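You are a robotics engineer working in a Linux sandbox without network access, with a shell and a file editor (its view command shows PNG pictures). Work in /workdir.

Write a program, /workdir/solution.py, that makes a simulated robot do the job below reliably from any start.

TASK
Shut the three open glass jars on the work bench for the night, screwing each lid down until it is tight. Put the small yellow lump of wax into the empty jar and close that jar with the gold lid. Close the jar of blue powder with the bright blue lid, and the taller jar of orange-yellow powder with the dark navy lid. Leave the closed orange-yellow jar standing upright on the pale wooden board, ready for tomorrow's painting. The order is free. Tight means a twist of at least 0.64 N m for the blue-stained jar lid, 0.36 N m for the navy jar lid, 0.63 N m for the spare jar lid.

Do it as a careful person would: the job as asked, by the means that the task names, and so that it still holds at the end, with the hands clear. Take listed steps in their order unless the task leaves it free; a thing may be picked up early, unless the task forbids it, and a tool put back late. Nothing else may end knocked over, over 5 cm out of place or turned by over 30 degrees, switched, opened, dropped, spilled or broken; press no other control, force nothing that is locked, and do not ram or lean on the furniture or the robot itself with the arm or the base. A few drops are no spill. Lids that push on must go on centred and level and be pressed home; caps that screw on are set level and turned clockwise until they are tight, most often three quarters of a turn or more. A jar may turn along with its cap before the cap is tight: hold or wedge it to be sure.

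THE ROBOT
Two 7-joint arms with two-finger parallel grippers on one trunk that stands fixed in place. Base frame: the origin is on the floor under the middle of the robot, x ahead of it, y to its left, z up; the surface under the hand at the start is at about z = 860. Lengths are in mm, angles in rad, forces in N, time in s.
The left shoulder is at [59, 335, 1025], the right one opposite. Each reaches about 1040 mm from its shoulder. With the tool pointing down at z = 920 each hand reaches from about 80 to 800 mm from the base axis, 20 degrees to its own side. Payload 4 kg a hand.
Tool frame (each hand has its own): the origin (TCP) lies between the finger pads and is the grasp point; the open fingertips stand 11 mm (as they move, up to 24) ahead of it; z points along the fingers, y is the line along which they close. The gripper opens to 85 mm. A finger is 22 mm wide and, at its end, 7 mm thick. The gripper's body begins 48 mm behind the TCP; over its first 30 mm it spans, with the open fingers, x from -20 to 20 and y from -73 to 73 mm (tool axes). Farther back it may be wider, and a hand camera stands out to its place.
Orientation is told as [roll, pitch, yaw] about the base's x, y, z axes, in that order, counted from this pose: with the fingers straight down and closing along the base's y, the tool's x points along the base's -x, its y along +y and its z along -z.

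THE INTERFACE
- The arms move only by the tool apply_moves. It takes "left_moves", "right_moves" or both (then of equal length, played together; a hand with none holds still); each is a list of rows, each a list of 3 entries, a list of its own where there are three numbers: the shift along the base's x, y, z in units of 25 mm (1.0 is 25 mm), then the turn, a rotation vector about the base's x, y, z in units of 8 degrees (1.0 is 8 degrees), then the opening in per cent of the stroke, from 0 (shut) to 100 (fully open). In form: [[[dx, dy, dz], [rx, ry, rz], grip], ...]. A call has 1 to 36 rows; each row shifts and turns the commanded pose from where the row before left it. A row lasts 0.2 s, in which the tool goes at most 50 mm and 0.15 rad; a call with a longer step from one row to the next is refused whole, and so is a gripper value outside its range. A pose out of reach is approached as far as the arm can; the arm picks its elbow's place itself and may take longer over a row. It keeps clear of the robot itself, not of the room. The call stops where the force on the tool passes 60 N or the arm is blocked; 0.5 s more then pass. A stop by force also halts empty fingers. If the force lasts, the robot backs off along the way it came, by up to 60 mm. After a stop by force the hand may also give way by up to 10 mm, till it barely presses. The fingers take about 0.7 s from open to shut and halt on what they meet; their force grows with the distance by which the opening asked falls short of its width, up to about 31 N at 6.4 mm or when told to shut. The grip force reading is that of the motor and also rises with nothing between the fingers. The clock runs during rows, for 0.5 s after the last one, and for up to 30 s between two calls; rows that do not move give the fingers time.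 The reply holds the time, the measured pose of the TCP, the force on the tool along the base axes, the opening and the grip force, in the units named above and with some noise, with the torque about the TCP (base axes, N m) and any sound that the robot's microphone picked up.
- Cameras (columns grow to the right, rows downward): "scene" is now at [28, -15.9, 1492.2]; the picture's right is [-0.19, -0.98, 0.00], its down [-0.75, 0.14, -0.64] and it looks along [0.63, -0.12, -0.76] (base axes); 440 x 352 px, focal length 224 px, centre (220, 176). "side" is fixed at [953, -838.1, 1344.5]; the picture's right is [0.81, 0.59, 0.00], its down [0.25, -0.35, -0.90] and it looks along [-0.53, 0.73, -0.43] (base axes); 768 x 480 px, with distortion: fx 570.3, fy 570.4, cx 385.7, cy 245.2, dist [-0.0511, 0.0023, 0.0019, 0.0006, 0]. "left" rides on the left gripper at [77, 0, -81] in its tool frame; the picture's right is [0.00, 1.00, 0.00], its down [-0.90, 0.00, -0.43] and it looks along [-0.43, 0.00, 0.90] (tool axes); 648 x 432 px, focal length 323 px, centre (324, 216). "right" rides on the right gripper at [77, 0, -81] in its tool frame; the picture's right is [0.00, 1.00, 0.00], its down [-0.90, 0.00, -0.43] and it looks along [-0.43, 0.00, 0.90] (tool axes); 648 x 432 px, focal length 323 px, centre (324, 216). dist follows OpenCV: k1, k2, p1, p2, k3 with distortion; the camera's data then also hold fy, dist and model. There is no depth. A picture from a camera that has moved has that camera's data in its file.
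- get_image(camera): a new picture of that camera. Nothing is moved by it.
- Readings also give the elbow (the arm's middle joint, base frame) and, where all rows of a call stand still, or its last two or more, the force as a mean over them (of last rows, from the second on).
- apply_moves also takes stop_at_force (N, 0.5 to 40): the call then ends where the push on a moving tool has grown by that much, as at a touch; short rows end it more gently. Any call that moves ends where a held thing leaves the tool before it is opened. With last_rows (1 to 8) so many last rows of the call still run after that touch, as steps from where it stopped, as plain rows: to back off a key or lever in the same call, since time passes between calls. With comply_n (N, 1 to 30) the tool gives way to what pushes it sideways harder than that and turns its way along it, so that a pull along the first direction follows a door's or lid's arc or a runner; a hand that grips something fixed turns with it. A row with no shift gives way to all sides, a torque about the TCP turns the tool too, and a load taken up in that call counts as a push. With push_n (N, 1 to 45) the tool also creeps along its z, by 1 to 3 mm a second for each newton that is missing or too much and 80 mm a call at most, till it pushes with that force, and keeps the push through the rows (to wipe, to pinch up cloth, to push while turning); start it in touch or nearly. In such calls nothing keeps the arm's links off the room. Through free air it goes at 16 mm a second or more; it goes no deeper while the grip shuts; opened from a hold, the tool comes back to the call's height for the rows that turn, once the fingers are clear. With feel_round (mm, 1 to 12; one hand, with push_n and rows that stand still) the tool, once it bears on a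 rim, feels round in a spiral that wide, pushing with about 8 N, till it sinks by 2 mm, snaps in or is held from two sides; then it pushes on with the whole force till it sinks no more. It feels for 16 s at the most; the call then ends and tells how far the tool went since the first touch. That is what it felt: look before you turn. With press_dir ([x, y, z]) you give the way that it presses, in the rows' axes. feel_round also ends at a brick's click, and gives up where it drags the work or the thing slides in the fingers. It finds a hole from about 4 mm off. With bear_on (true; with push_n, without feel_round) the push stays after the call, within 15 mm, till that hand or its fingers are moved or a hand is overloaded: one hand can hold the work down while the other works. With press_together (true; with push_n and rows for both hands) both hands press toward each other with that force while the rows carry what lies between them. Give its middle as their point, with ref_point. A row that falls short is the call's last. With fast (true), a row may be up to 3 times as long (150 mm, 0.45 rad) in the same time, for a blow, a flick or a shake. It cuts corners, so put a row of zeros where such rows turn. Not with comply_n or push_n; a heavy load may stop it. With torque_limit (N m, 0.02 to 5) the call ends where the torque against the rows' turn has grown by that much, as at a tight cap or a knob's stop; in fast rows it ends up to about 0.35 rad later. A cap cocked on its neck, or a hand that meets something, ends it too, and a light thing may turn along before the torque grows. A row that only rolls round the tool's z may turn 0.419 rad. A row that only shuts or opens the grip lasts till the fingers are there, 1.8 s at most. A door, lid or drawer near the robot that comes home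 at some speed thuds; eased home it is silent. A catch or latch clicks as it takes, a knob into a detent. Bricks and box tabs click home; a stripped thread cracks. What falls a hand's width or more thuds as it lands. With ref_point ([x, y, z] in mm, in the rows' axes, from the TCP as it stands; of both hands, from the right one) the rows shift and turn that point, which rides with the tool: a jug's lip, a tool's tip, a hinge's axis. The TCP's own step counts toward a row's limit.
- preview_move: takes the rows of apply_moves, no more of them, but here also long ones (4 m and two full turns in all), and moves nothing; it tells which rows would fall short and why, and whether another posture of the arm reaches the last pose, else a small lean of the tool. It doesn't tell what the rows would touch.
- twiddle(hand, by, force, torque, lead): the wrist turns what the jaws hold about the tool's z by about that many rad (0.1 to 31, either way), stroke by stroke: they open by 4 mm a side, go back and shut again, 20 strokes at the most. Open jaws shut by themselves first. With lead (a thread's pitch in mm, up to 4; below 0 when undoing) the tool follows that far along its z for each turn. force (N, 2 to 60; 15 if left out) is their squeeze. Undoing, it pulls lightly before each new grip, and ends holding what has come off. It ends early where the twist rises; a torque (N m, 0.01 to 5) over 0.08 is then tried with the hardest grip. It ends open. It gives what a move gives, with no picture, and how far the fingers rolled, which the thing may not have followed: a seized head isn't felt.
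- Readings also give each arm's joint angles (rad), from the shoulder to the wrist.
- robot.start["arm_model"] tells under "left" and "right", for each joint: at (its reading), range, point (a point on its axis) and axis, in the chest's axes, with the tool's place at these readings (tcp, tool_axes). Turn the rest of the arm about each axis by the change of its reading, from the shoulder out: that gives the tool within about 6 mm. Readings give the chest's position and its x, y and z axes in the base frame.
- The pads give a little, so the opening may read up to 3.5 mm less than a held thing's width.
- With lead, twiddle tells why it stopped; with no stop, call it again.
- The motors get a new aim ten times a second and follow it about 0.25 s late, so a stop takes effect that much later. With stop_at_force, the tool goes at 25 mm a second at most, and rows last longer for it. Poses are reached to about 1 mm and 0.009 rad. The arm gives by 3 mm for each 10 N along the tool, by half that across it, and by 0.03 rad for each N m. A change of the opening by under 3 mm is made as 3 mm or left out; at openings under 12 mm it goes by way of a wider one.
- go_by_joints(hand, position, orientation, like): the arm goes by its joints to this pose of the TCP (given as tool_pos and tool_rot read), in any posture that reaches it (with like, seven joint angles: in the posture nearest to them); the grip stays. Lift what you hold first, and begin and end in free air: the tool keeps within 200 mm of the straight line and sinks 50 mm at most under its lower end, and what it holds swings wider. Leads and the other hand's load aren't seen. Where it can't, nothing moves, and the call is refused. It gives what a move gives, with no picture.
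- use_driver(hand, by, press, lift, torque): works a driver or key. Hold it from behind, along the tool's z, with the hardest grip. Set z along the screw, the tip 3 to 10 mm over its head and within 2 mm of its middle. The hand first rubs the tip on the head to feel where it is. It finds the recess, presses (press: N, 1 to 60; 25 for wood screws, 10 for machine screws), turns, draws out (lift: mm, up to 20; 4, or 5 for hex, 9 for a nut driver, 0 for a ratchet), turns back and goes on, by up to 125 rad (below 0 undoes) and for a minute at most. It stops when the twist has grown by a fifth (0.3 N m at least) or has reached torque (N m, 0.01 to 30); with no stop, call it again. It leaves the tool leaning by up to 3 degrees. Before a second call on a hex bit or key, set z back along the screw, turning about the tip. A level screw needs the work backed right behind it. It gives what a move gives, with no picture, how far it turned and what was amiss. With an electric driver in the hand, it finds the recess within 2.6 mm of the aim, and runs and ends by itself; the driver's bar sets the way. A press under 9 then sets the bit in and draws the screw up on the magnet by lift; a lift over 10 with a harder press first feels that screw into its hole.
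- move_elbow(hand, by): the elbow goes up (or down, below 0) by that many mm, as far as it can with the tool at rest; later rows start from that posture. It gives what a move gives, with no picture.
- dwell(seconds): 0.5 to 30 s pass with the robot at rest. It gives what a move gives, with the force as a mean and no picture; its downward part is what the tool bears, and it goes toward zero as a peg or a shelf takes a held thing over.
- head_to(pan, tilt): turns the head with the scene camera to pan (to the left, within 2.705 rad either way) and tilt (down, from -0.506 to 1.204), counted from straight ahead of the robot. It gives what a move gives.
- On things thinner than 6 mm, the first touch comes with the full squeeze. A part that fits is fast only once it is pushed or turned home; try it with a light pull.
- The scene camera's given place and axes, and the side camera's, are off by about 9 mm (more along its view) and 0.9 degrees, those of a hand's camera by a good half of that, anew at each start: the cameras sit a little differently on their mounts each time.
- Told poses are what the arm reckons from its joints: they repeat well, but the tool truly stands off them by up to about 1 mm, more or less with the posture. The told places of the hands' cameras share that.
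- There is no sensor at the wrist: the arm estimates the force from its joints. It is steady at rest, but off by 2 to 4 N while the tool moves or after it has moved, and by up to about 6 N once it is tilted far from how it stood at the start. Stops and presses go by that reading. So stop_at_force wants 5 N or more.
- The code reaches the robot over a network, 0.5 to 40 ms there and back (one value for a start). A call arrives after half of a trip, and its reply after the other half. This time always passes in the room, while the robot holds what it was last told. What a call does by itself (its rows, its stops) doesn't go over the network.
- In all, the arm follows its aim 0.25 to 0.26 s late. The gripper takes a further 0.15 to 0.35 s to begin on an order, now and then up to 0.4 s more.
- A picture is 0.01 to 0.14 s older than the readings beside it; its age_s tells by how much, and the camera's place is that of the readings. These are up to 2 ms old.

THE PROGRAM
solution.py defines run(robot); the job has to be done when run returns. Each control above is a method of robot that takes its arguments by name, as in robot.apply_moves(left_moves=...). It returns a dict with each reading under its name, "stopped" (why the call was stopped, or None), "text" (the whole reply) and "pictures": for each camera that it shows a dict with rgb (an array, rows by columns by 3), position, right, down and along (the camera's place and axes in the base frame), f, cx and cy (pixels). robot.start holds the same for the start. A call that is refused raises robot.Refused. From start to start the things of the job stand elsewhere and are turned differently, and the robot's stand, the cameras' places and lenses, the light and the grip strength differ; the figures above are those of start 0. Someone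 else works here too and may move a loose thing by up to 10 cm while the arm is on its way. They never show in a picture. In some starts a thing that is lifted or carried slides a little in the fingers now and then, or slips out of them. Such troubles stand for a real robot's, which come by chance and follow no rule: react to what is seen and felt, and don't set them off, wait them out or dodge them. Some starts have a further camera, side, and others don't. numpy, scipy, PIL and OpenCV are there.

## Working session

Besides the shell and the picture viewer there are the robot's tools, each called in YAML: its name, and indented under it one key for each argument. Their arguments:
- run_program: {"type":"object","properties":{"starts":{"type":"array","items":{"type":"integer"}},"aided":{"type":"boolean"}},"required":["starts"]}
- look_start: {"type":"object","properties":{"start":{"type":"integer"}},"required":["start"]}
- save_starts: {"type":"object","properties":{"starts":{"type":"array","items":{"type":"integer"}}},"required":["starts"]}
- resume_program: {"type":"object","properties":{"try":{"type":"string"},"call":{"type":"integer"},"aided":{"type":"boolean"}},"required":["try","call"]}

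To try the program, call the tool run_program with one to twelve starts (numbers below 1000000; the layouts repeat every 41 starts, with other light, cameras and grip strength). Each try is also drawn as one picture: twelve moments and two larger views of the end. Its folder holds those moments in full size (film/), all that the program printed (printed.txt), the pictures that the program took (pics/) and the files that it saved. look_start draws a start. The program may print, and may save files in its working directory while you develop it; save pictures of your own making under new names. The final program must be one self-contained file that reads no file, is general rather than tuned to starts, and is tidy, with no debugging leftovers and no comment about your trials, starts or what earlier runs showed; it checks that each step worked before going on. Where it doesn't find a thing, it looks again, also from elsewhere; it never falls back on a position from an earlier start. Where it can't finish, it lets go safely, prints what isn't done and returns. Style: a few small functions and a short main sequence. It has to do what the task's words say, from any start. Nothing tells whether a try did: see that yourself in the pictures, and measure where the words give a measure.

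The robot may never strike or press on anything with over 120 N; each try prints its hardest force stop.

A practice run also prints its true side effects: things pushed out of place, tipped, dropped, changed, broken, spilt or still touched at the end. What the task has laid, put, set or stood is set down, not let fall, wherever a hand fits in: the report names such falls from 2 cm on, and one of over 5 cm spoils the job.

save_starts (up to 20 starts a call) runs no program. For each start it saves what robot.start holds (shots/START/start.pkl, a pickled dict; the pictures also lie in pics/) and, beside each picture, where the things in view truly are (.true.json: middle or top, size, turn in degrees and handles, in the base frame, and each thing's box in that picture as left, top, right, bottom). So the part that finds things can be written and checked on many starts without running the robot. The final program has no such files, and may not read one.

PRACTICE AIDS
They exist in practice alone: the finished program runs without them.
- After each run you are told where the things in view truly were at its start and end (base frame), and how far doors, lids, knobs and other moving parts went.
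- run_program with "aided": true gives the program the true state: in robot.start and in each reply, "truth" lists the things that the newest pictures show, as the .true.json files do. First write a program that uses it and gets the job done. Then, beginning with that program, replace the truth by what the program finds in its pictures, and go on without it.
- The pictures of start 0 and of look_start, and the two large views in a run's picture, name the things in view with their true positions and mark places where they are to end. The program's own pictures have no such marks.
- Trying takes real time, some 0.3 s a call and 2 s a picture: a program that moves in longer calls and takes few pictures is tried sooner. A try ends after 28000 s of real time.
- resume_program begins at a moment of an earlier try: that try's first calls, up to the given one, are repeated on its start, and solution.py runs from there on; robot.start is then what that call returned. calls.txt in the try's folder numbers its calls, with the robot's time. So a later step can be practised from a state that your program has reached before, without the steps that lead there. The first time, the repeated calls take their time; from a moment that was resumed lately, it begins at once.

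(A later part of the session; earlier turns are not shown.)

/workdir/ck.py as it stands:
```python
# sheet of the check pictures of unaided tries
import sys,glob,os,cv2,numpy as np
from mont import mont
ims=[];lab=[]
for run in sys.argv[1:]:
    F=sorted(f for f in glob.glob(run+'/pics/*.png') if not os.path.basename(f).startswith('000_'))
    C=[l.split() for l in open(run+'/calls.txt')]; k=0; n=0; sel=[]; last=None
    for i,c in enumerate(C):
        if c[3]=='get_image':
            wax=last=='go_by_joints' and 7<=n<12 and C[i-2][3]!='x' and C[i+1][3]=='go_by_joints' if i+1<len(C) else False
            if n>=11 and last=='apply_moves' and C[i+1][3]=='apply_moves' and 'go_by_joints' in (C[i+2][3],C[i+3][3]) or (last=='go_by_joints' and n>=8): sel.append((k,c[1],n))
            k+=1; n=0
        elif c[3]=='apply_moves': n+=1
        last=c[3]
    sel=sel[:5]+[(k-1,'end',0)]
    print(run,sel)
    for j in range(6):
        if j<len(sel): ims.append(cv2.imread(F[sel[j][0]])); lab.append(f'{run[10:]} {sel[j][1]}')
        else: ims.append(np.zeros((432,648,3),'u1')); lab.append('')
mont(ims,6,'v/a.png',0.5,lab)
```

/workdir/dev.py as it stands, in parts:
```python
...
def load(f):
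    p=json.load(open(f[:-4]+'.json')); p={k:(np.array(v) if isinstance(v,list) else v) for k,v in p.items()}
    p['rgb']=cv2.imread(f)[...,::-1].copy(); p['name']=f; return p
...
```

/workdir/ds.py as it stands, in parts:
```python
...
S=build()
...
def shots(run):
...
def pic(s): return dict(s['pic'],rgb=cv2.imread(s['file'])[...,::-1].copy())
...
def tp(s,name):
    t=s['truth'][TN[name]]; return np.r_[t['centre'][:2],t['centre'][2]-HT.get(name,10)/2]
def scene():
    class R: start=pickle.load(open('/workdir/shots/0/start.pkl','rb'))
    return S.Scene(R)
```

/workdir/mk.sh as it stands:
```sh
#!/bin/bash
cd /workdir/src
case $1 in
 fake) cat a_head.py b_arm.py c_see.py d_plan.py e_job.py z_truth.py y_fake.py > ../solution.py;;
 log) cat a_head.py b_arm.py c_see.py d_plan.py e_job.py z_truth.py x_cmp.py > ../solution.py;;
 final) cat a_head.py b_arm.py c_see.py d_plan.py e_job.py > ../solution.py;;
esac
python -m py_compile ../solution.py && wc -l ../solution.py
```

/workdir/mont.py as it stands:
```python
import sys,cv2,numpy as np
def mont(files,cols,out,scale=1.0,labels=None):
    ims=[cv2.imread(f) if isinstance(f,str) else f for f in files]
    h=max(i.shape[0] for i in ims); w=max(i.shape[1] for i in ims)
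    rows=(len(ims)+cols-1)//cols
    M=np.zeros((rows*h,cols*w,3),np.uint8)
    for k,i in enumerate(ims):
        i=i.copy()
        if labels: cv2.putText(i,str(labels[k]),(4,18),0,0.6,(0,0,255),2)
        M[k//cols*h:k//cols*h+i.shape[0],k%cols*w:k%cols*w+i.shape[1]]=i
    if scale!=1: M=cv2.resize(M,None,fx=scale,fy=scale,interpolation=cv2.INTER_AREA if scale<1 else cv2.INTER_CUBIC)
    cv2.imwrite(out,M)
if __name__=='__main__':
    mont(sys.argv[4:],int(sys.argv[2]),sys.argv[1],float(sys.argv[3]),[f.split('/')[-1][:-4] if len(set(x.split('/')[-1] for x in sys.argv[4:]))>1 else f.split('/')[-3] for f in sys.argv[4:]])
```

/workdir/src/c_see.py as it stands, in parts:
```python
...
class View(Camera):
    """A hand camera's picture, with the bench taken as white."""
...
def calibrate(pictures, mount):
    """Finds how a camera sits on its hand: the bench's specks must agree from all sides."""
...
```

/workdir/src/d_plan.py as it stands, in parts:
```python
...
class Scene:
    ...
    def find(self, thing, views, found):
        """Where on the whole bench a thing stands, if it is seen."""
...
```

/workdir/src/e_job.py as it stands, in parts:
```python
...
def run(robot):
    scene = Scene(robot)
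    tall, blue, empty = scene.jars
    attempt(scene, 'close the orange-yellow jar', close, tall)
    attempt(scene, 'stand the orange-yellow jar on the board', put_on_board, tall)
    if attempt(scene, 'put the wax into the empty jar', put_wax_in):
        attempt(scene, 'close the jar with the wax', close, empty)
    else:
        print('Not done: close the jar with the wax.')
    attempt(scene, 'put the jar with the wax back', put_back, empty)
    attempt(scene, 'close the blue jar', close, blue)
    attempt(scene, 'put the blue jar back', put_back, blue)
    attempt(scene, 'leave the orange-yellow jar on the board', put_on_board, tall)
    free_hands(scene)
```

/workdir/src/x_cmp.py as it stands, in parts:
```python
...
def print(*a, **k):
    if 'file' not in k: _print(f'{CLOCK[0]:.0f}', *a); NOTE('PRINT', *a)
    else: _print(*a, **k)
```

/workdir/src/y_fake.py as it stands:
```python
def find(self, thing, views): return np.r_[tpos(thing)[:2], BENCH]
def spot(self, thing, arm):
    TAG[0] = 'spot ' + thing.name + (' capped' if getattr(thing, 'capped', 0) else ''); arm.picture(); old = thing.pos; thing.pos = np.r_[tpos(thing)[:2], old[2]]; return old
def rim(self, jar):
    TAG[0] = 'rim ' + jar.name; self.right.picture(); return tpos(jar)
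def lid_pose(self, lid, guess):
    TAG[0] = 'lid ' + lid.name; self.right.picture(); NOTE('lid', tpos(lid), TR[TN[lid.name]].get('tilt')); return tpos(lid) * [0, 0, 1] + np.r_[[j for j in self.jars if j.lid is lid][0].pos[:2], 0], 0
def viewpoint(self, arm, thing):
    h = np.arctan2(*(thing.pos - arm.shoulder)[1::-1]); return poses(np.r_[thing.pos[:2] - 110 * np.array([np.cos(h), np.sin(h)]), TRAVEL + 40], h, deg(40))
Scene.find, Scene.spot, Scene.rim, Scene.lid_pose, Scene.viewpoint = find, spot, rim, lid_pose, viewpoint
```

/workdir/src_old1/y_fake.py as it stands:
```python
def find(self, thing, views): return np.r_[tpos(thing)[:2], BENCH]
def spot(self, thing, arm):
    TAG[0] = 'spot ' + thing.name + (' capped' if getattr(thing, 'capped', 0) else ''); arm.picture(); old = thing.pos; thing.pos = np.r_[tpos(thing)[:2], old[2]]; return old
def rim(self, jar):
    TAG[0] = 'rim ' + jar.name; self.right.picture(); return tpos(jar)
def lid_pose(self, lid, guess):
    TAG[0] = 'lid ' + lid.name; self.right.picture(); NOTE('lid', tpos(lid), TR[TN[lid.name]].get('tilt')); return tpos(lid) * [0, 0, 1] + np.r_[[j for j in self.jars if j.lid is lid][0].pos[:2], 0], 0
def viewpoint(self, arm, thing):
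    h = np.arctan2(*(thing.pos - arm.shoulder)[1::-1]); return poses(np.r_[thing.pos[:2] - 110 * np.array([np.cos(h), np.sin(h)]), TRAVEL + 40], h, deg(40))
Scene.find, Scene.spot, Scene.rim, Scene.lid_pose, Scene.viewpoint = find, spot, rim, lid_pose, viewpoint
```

```bash
cd /workdir; cat > fd.py <<'E'
from ds import *
def run(pics,mounts,z):
    sc=scene(); V=[S.View(p,m) for p,m in zip(pics,mounts)]
    sc.tall.capped=True; sc.board.pos=sc.find(sc.board,V,[]); sc.tall.pos=np.array([0,0,z]); print(sc.board.pos.round(),z,'->',sc.find(sc.tall,V,[sc.board]).round(1))
L=[s for s in shots('runs/047_start319') if s['tag']=='survey'][-16:]
for z in (860.,878.): run([pic(s) for s in L],[s['mount'] for s in L],z)
print(tp(L[-1],'orange-yellow jar'))
F=[f'runs/040_start304/pics/{n}' for n in '142_left 145_left 147_left 150_left 152_left 154_left 157_left 159_left 163_right 165_right 167_right 169_right 172_right 174_right 177_right 179_right'.split()]
P=[dict(json.load(open(f+'.json')),rgb=cv2.imread(f+'.png')[...,::-1].copy()) for f in F]
M=[S.calibrate(P[:8],np.zeros(6))]*8+[S.calibrate(P[8:],np.zeros(6))]*8
for z in (860.,878.): run(P,M,z)
E
python fd.py; ./mk.sh log; awk 'length>120' src/[a-e]_*.py; sed -n '/^def check_load/,/^def carry/p' src/e_job.py
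```

```text
[ 443. -470.  860.] 860.0 -> [ 442.7 -466.7  878. ]
[ 443. -470.  860.] 878.0 -> [ 443.2 -466.9  878. ]
[ 443. -467.  878.]
[ 554. -480.  860.] 860.0 -> [ 613.5 -357.7  860. ]
[ 554. -480.  860.] 878.0 -> [ 613.2 -357.9  860. ]
1096 ../solution.py
def check_load(arm):
    """Fails if the hand's load has slipped out, or if a jar has slid down to its neck or lid."""
    thing = arm.load
    narrower = thing is not None and arm.read('finger_gap') < arm.width - 1.6
    if narrower:
        arm.width = arm.jaws(0)
        if arm.width < thing.radius:
            arm.load = thing.pos = None
            raise Failed(f'the {thing.name} slipped out of the fingers')
    # A lid is nearly as wide as its jar, so only the camera tells surely that a closed jar has slid.
    if isinstance(thing, Jar) and (narrower or thing.capped and lid_drop(thing, arm.look()) > 15):
        thing.pos, arm.taken_at = thing.pos - [0, 0, 35], shifted(arm.taken_at, z=35)
        raise Failed(f'the {thing.name} slid down in the fingers')


def carry(arm, *waypoints):
```

```bash
cd /workdir; ./mk.sh final; cp solution.py final_v048.py
```

```text
1039 ../solution.py
```

run_program:
  starts: [354,356,357,359,345]

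```text
start 354: the program ran to its end; ended at 865 s after 474 calls; force stops 0; side effects: none; picture: runs/048_start354/film.png
truly, at the start (base frame, mm): wax lump middle [323.0, -2.0, 865.0], turned -150.0 degrees; spare jar middle [428.0, 133.0, 903.0], turned -10.0 degrees; blue pigment jar middle [635.0, 259.0, 903.0], turned 139.0 degrees; ochre pigment jar middle [867.0, -144.0, 918.0], turned 88.0 degrees; birch painting panel middle [721.0, -384.0, 869.0], turned 120.0 degrees; spare jar lid middle [430.0, 250.0, 865.0], turned -90.0 degrees; navy jar lid middle [490.0, 0.0, 865.0], turned -90.0 degrees; blue-stained jar lid middle [530.0, 300.0, 865.0], turned -90.0 degrees; white tissue middle [647.0, -124.0, 861.0], its own corners [[618.0, -50.0, 861.0], [577.0, -162.0, 860.0], [675.0, -198.0, 860.0], [716.0, -86.0, 862.0]], 100% lying open; lilac tissue middle [649.0, -103.0, 860.0], its own corners [[627.0, -26.0, 860.0], [576.0, -135.0, 860.0], [671.0, -179.0, 860.0], [722.0, -71.0, 860.0]], 100% lying open; pencil middle [671.0, -42.0, 863.0], turned 157.0 degrees; pigment spoon middle [650.0, 375.0, 867.0], turned 5.0 degrees
truly, at the end (base frame, mm): wax lump middle [434.0, 131.0, 870.0], turned -154.0 degrees; spare jar middle [427.0, 131.0, 903.0], turned -20.0 degrees; blue pigment jar middle [634.0, 258.0, 903.0], turned 145.0 degrees; ochre pigment jar middle [724.0, -387.0, 936.0], turned 92.0 degrees; birch painting panel middle [721.0, -384.0, 869.0], turned 120.0 degrees; spare jar lid middle [427.0, 131.0, 943.0], turned 173.0 degrees; batch stamp middle [530.0, -570.0, 899.0], turned -90.0 degrees; blue-stained jar lid middle [634.0, 258.0, 943.0], turned -169.0 degrees; navy jar lid middle [724.0, -387.0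, 991.0], turned -170.0 degrees; recipe card middle [380.0, -630.0, 860.0], its own corners [[338.0, -569.0, 860.0], [346.0, -696.0, 860.0], [422.0, -691.0, 860.0], [413.0, -564.0, 860.0]], 100% lying open; weighing dish middle [450.0, 690.0, 875.0], turned -90.0 degrees
truly, parts that move: right hot plate heat dial turns from 210 (shut) to 0 (open) degrees: 210 at the start, 210 to 210 on the way, 210 at the end
The navy lid is tight: 0.97 N m felt, 0.36 N m wanted.
While trying to stand the orange-yellow jar on the board: the orange-yellow jar slid down in the fingers.
The gold lid is tight: 1.09 N m felt, 0.63 N m wanted.
The bright blue lid is tight: 1.10 N m felt, 0.64 N m wanted.
While trying to put the blue jar back: the blue jar slid down in the fingers.

start 356: the program ran to its end; ended at 649 s after 417 calls; force stops 0; side effects: none; picture: runs/048_start356/film.png
truly, at the start (base frame, mm): wax lump middle [492.0, -55.0, 865.0], turned -176.0 degrees; spare jar middle [727.0, 255.0, 903.0], turned 163.0 degrees; blue pigment jar middle [767.0, 134.0, 903.0], turned 38.0 degrees; ochre pigment jar middle [801.0, -254.0, 918.0], turned 36.0 degrees; birch painting panel middle [550.0, -337.0, 869.0], turned -116.0 degrees; spare jar lid middle [480.0, 250.0, 865.0], turned -90.0 degrees; blue-stained jar lid middle [580.0, 300.0, 865.0], turned -90.0 degrees; navy jar lid middle [540.0, 0.0, 865.0], turned -90.0 degrees; pigment spoon middle [700.0, 375.0, 867.0], turned 5.0 degrees
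truly, at the end (base frame, mm): wax lump middle [726.0, 254.0, 872.0], turned -168.0 degrees; spare jar middle [727.0, 254.0, 903.0], turned 151.0 degrees; blue pigment jar middle [768.0, 135.0, 903.0], turned 37.0 degrees; ochre pigment jar middle [549.0, -339.0, 936.0], turned 31.0 degrees; birch painting panel middle [550.0, -337.0, 869.0], turned -116.0 degrees; navy jar lid middle [549.0, -339.0, 991.0], turned 178.0 degrees; batch stamp middle [580.0, -570.0, 899.0], turned -90.0 degrees; recipe card middle [430.0, -630.0, 860.0], its own corners [[388.0, -569.0, 860.0], [397.0, -696.0, 860.0], [472.0, -691.0, 860.0], [463.0, -564.0, 860.0]], 100% lying open
truly, parts that move: right hot plate heat dial turns from 210 (shut) to 0 (open) degrees: 210 at the start, 210 to 210 on the way, 210 at the end
The navy lid is tight: 0.88 N m felt, 0.36 N m wanted.
The gold lid is tight: 1.03 N m felt, 0.63 N m wanted.
The bright blue lid is tight: 1.16 N m felt, 0.64 N m wanted.

start 357: the program ran to its end; ended at 518 s after 300 calls; force stops 0; side effects: none; picture: runs/048_start357/film.png
truly, at the start (base frame, mm): wax lump middle [257.0, -266.0, 865.0], turned -111.0 degrees; spare jar middle [482.0, 128.0, 903.0], turned 144.0 degrees; blue pigment jar middle [626.0, 244.0, 903.0], turned 79.0 degrees; ochre pigment jar middle [627.0, 29.0, 918.0], turned -104.0 degrees; birch painting panel middle [402.0, -395.0, 869.0], turned -123.0 degrees; navy jar lid middle [440.0, -50.0, 865.0], turned -90.0 degrees; spare jar lid middle [380.0, 200.0, 865.0], turned -90.0 degrees; blue-stained jar lid middle [480.0, 250.0, 865.0], turned -90.0 degrees; lilac tissue middle [599.0, -153.0, 860.0], its own corners [[577.0, -76.0, 860.0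], [526.0, -185.0, 860.0], [621.0, -229.0, 860.0], [672.0, -121.0, 860.0]], 100% lying open; white tissue middle [597.0, -174.0, 861.0], its own corners [[568.0, -100.0, 861.0], [527.0, -212.0, 860.0], [625.0, -248.0, 860.0], [666.0, -136.0, 862.0]], 100% lying open; pencil middle [621.0, -92.0, 863.0], turned 157.0 degrees; pigment spoon middle [600.0, 325.0, 867.0], turned 5.0 degrees; granite grinding slab middle [615.0, 485.0, 870.0], turned -87.0 degrees
truly, at the end (base frame, mm): wax lump middle [484.0, 122.0, 870.0], turned -127.0 degrees; spare jar middle [482.0, 124.0, 903.0], turned 133.0 degrees; blue pigment jar middle [626.0, 242.0, 903.0], turned 75.0 degrees; ochre pigment jar middle [405.0, -392.0, 936.0], turned -105.0 degrees; birch painting panel middle [402.0, -395.0, 869.0], turned -123.0 degrees; navy jar lid middle [405.0, -392.0, 991.0], turned 179.0 degrees; spare jar lid middle [482.0, 124.0, 943.0], turned 162.0 degrees; blue-stained jar lid middle [626.0, 242.0, 943.0], turned 148.0 degrees; batch stamp middle [480.0, -620.0, 899.0], turned -90.0 degrees; weighing dish middle [400.0, 640.0, 875.0], turned -90.0 degrees; granite grinding slab middle [615.0, 485.0, 870.0], turned -87.0 degrees; pigment spoon middle [600.0, 325.0, 867.0], turned 5.0 degrees; porcelain muller middle [535.0, 660.0, 911.0], turned -90.0 degrees; recipe card middle [330.0, -680.0, 860.0], its own corners [[288.0, -619.0, 860.0], [296.0, -746.0, 860.0], [372.0, -741.0, 860.0], [363.0, -614.0, 860.0]], 100% lying open
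truly, parts that move: right hot plate heat dial turns from 210 (shut) to 0 (open) degrees: 210 at the start, 210 to 210 on the way, 210 at the end; left hot plate heat dial turns from 210 (shut) to 0 (open) degrees: 210 at the start, 210 to 210 on the way, 210 at the end
The navy lid is tight: 1.04 N m felt, 0.36 N m wanted.
The gold lid is tight: 1.20 N m felt, 0.63 N m wanted.
The bright blue lid is tight: 1.17 N m felt, 0.64 N m wanted.

start 359: the program ran to its end; ended at 727 s after 400 calls; force stops 0; side effects: none; picture: runs/048_start359/film.png
truly, at the start (base frame, mm): wax lump middle [355.0, -190.0, 865.0], turned -133.0 degrees; spare jar middle [394.0, 0.0, 903.0], turned 63.0 degrees; blue pigment jar middle [605.0, 155.0, 903.0], turned 175.0 degrees; ochre pigment jar middle [736.0, -224.0, 918.0], turned -107.0 degrees; birch painting panel middle [522.0, -374.0, 869.0], turned -7.0 degrees; spare jar lid middle [430.0, 250.0, 865.0], turned -90.0 degrees; navy jar lid middle [490.0, 0.0, 865.0], turned -90.0 degrees; blue-stained jar lid middle [530.0, 300.0, 865.0], turned -90.0 degrees; white tissue middle [647.0, -124.0, 861.0], its own corners [[618.0, -50.0, 861.0], [577.0, -162.0, 860.0], [675.0, -198.0, 860.0], [716.0, -86.0, 862.0]], 100% lying open; lilac tissue middle [649.0, -103.0, 860.0], its own corners [[627.0, -26.0, 860.0], [576.0, -135.0, 860.0], [671.0, -179.0, 860.0], [722.0, -71.0, 860.0]], 100% lying open; pencil middle [671.0, -42.0, 863.0], turned 157.0 degrees
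truly, at the end (base frame, mm): wax lump middle [365.0, -72.0, 869.0], turned -134.0 degrees; spare jar middle [376.0, -86.0, 903.0], turned 69.0 degrees; blue pigment jar middle [605.0, 155.0, 903.0], turned 169.0 degrees; ochre pigment jar middle [528.0, -375.0, 936.0], turned -110.0 degrees; birch painting panel middle [522.0, -374.0, 869.0], turned -7.0 degrees; navy jar lid middle [528.0, -375.0, 991.0], turned 161.0 degrees; batch stamp middle [530.0, -570.0, 899.0], turned -90.0 degrees; spare jar lid middle [376.0, -86.0, 943.0], turned -175.0 degrees; recipe card middle [380.0, -630.0, 860.0], its own corners [[338.0, -569.0, 860.0], [346.0, -696.0, 860.0], [422.0, -691.0, 860.0], [413.0, -564.0, 860.0]], 100% lying open; blue-stained jar lid middle [605.0, 155.0, 943.0], turned -167.0 degrees; weighing dish middle [450.0, 690.0, 875.0], turned -90.0 degrees
truly, parts that move: right hot plate heat dial turns from 210 (shut) to 0 (open) degrees: 210 at the start, 210 to 210 on the way, 210 at the end
The navy lid is tight: 0.93 N m felt, 0.36 N m wanted.
While trying to put the wax into the empty jar: the empty jar has been moved.
The gold lid is tight: 1.75 N m felt, 0.63 N m wanted.
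The bright blue lid is tight: 1.25 N m felt, 0.64 N m wanted.

start 345: the program ran to its end; ended at 576 s after 346 calls; force stops 0; side effects: none; picture: runs/048_start345/film.png
truly, at the start (base frame, mm): wax lump middle [275.0, -236.0, 865.0], turned -83.0 degrees; spare jar middle [339.0, 54.0, 903.0], turned 158.0 degrees; blue pigment jar middle [645.0, 282.0, 903.0], turned -72.0 degrees; ochre pigment jar middle [659.0, 90.0, 918.0], turned -10.0 degrees; birch painting panel middle [588.0, -383.0, 869.0], turned 56.0 degrees; spare jar lid middle [380.0, 250.0, 865.0], turned -90.0 degrees; blue-stained jar lid middle [480.0, 300.0, 865.0], turned -90.0 degrees; navy jar lid middle [440.0, 0.0, 865.0], turned -90.0 degrees; white tissue middle [597.0, -124.0, 861.0], its own corners [[568.0, -50.0, 861.0], [527.0, -162.0, 860.0], [625.0, -198.0, 860.0], [666.0, -86.0, 862.0]], 100% lying open; lilac tissue middle [599.0, -103.0, 860.0], its own corners [[577.0, -26.0, 860.0], [526.0, -135.0, 860.0], [621.0, -179.0, 860.0], [672.0, -71.0, 860.0]], 100% lying open; pigment spoon middle [600.0, 375.0, 867.0], turned 5.0 degrees; pencil middle [621.0, -42.0, 863.0], turned 157.0 degrees
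truly, at the end (base frame, mm): wax lump middle [341.0, 46.0, 870.0], turned -43.0 degrees; spare jar middle [338.0, 53.0, 903.0], turned 151.0 degrees; blue pigment jar middle [645.0, 279.0, 903.0], turned -88.0 degrees; ochre pigment jar middle [589.0, -387.0, 936.0], turned -14.0 degrees; birch painting panel middle [588.0, -383.0, 869.0], turned 56.0 degrees; navy jar lid middle [589.0, -387.0, 991.0], turned 168.0 degrees; batch stamp middle [480.0, -570.0, 899.0], turned -90.0 degrees; blue-stained jar lid middle [645.0, 279.0, 943.0], turned 123.0 degrees; recipe card middle [330.0, -630.0, 860.0], its own corners [[288.0, -569.0, 860.0], [296.0, -696.0, 860.0], [372.0, -691.0, 860.0], [363.0, -564.0, 860.0]], 100% lying open; pigment spoon middle [600.0, 375.0, 867.0], turned 5.0 degrees; spare jar lid middle [338.0, 53.0, 943.0], turned 179.0 degrees; granite grinding slab middle [615.0, 535.0, 870.0], turned -87.0 degrees; weighing dish middle [400.0, 690.0, 875.0], turned -90.0 degrees; sponge middle [630.0, -570.0, 876.0]
truly, parts that move: right hot plate heat dial turns from 210 (shut) to 0 (open) degrees: 210 at the start, 210 to 210 on the way, 210 at the end; left hot plate heat dial turns from 210 (shut) to 0 (open) degrees: 210 at the start, 210 to 210 on the way, 210 at the end
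The navy lid is tight: 1.28 N m felt, 0.36 N m wanted.
The gold lid is tight: 1.12 N m felt, 0.63 N m wanted.
The bright blue lid is tight: 1.19 N m felt, 0.64 N m wanted.
```

```bash
cd /workdir && cmp solution.py final_v048.py && wc -l solution.py && ls runs | tail -8 && python ck.py runs/048_start*; ls -la v/a.png
```

```text
1039 solution.py
047_start317
047_start318
047_start319
048_start345
048_start354
048_start356
048_start357
048_start359
runs/048_start345 [(59, '334.0', 9), (96, 'end', 0)]
runs/048_start354 [(79, '470.2', 9), (145, 'end', 0)]
runs/048_start356 [(59, '359.0', 9), (109, 'end', 0)]
runs/048_start357 [(53, '306.9', 9), (82, 'end', 0)]
runs/048_start359 [(82, '499.2', 9), (120, 'end', 0)]
-rw-r--r-- 1 agent agent 1056078 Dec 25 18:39 v/a.png
```

View /workdir/v/a.png

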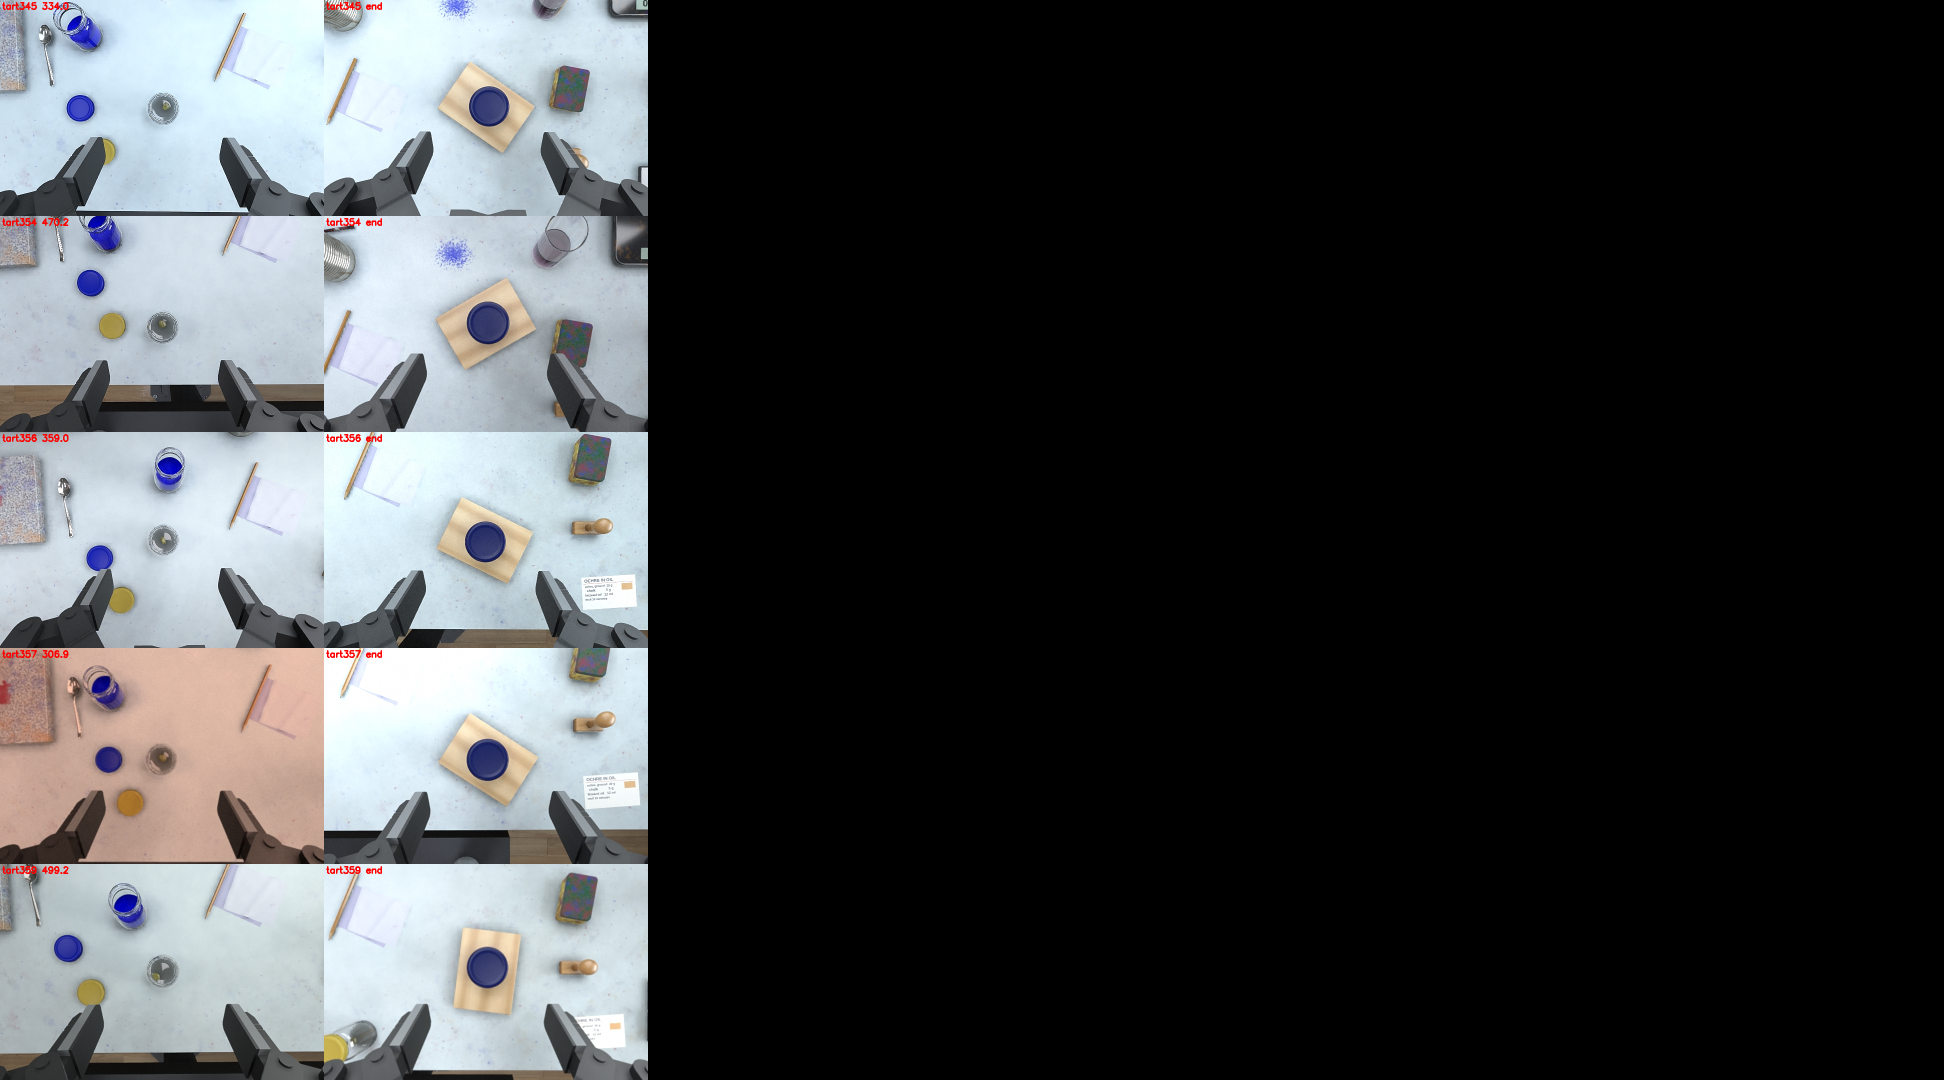

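```bash
cd /workdir && cat ck.py; ls runs/048_start356 runs/048_start356/film; cat runs/048_start356/printed.txt
```

```text
# sheet of the check pictures of unaided tries
import sys,glob,os,cv2,numpy as np
from mont import mont
ims=[];lab=[]
for run in sys.argv[1:]:
    F=sorted(f for f in glob.glob(run+'/pics/*.png') if not os.path.basename(f).startswith('000_'))
    C=[l.split() for l in open(run+'/calls.txt')]; k=0; n=0; sel=[]; last=None
    for i,c in enumerate(C):
        if c[3]=='get_image':
            wax=last=='go_by_joints' and 7<=n<12 and C[i-2][3]!='x' and C[i+1][3]=='go_by_joints' if i+1<len(C) else False
            if n>=11 and last=='apply_moves' and C[i+1][3]=='apply_moves' and 'go_by_joints' in (C[i+2][3],C[i+3][3]) or (last=='go_by_joints' and n>=8): sel.append((k,c[1],n))
            k+=1; n=0
        elif c[3]=='apply_moves': n+=1
        last=c[3]
    sel=sel[:5]+[(k-1,'end',0)]
    print(run,sel)
    for j in range(6):
        if j<len(sel): ims.append(cv2.imread(F[sel[j][0]])); lab.append(f'{run[10:]} {sel[j][1]}')
        else: ims.append(np.zeros((432,648,3),'u1')); lab.append('')
mont(ims,6,'v/a.png',0.5,lab)
runs/048_start356:
calls.txt
film
film.png
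pics
printed.txt
solution.py

runs/048_start356/film:
00_0s.png
01_26s.png
02_67s.png
03_111s.png
04_149s.png
05_191s.png
06_224s.png
07_280s.png
08_348s.png
09_441s.png
10_545s.png
11_649s.png
The navy lid is tight: 0.88 N m felt, 0.36 N m wanted.
The gold lid is tight: 1.03 N m felt, 0.63 N m wanted.
The bright blue lid is tight: 1.16 N m felt, 0.64 N m wanted.
```

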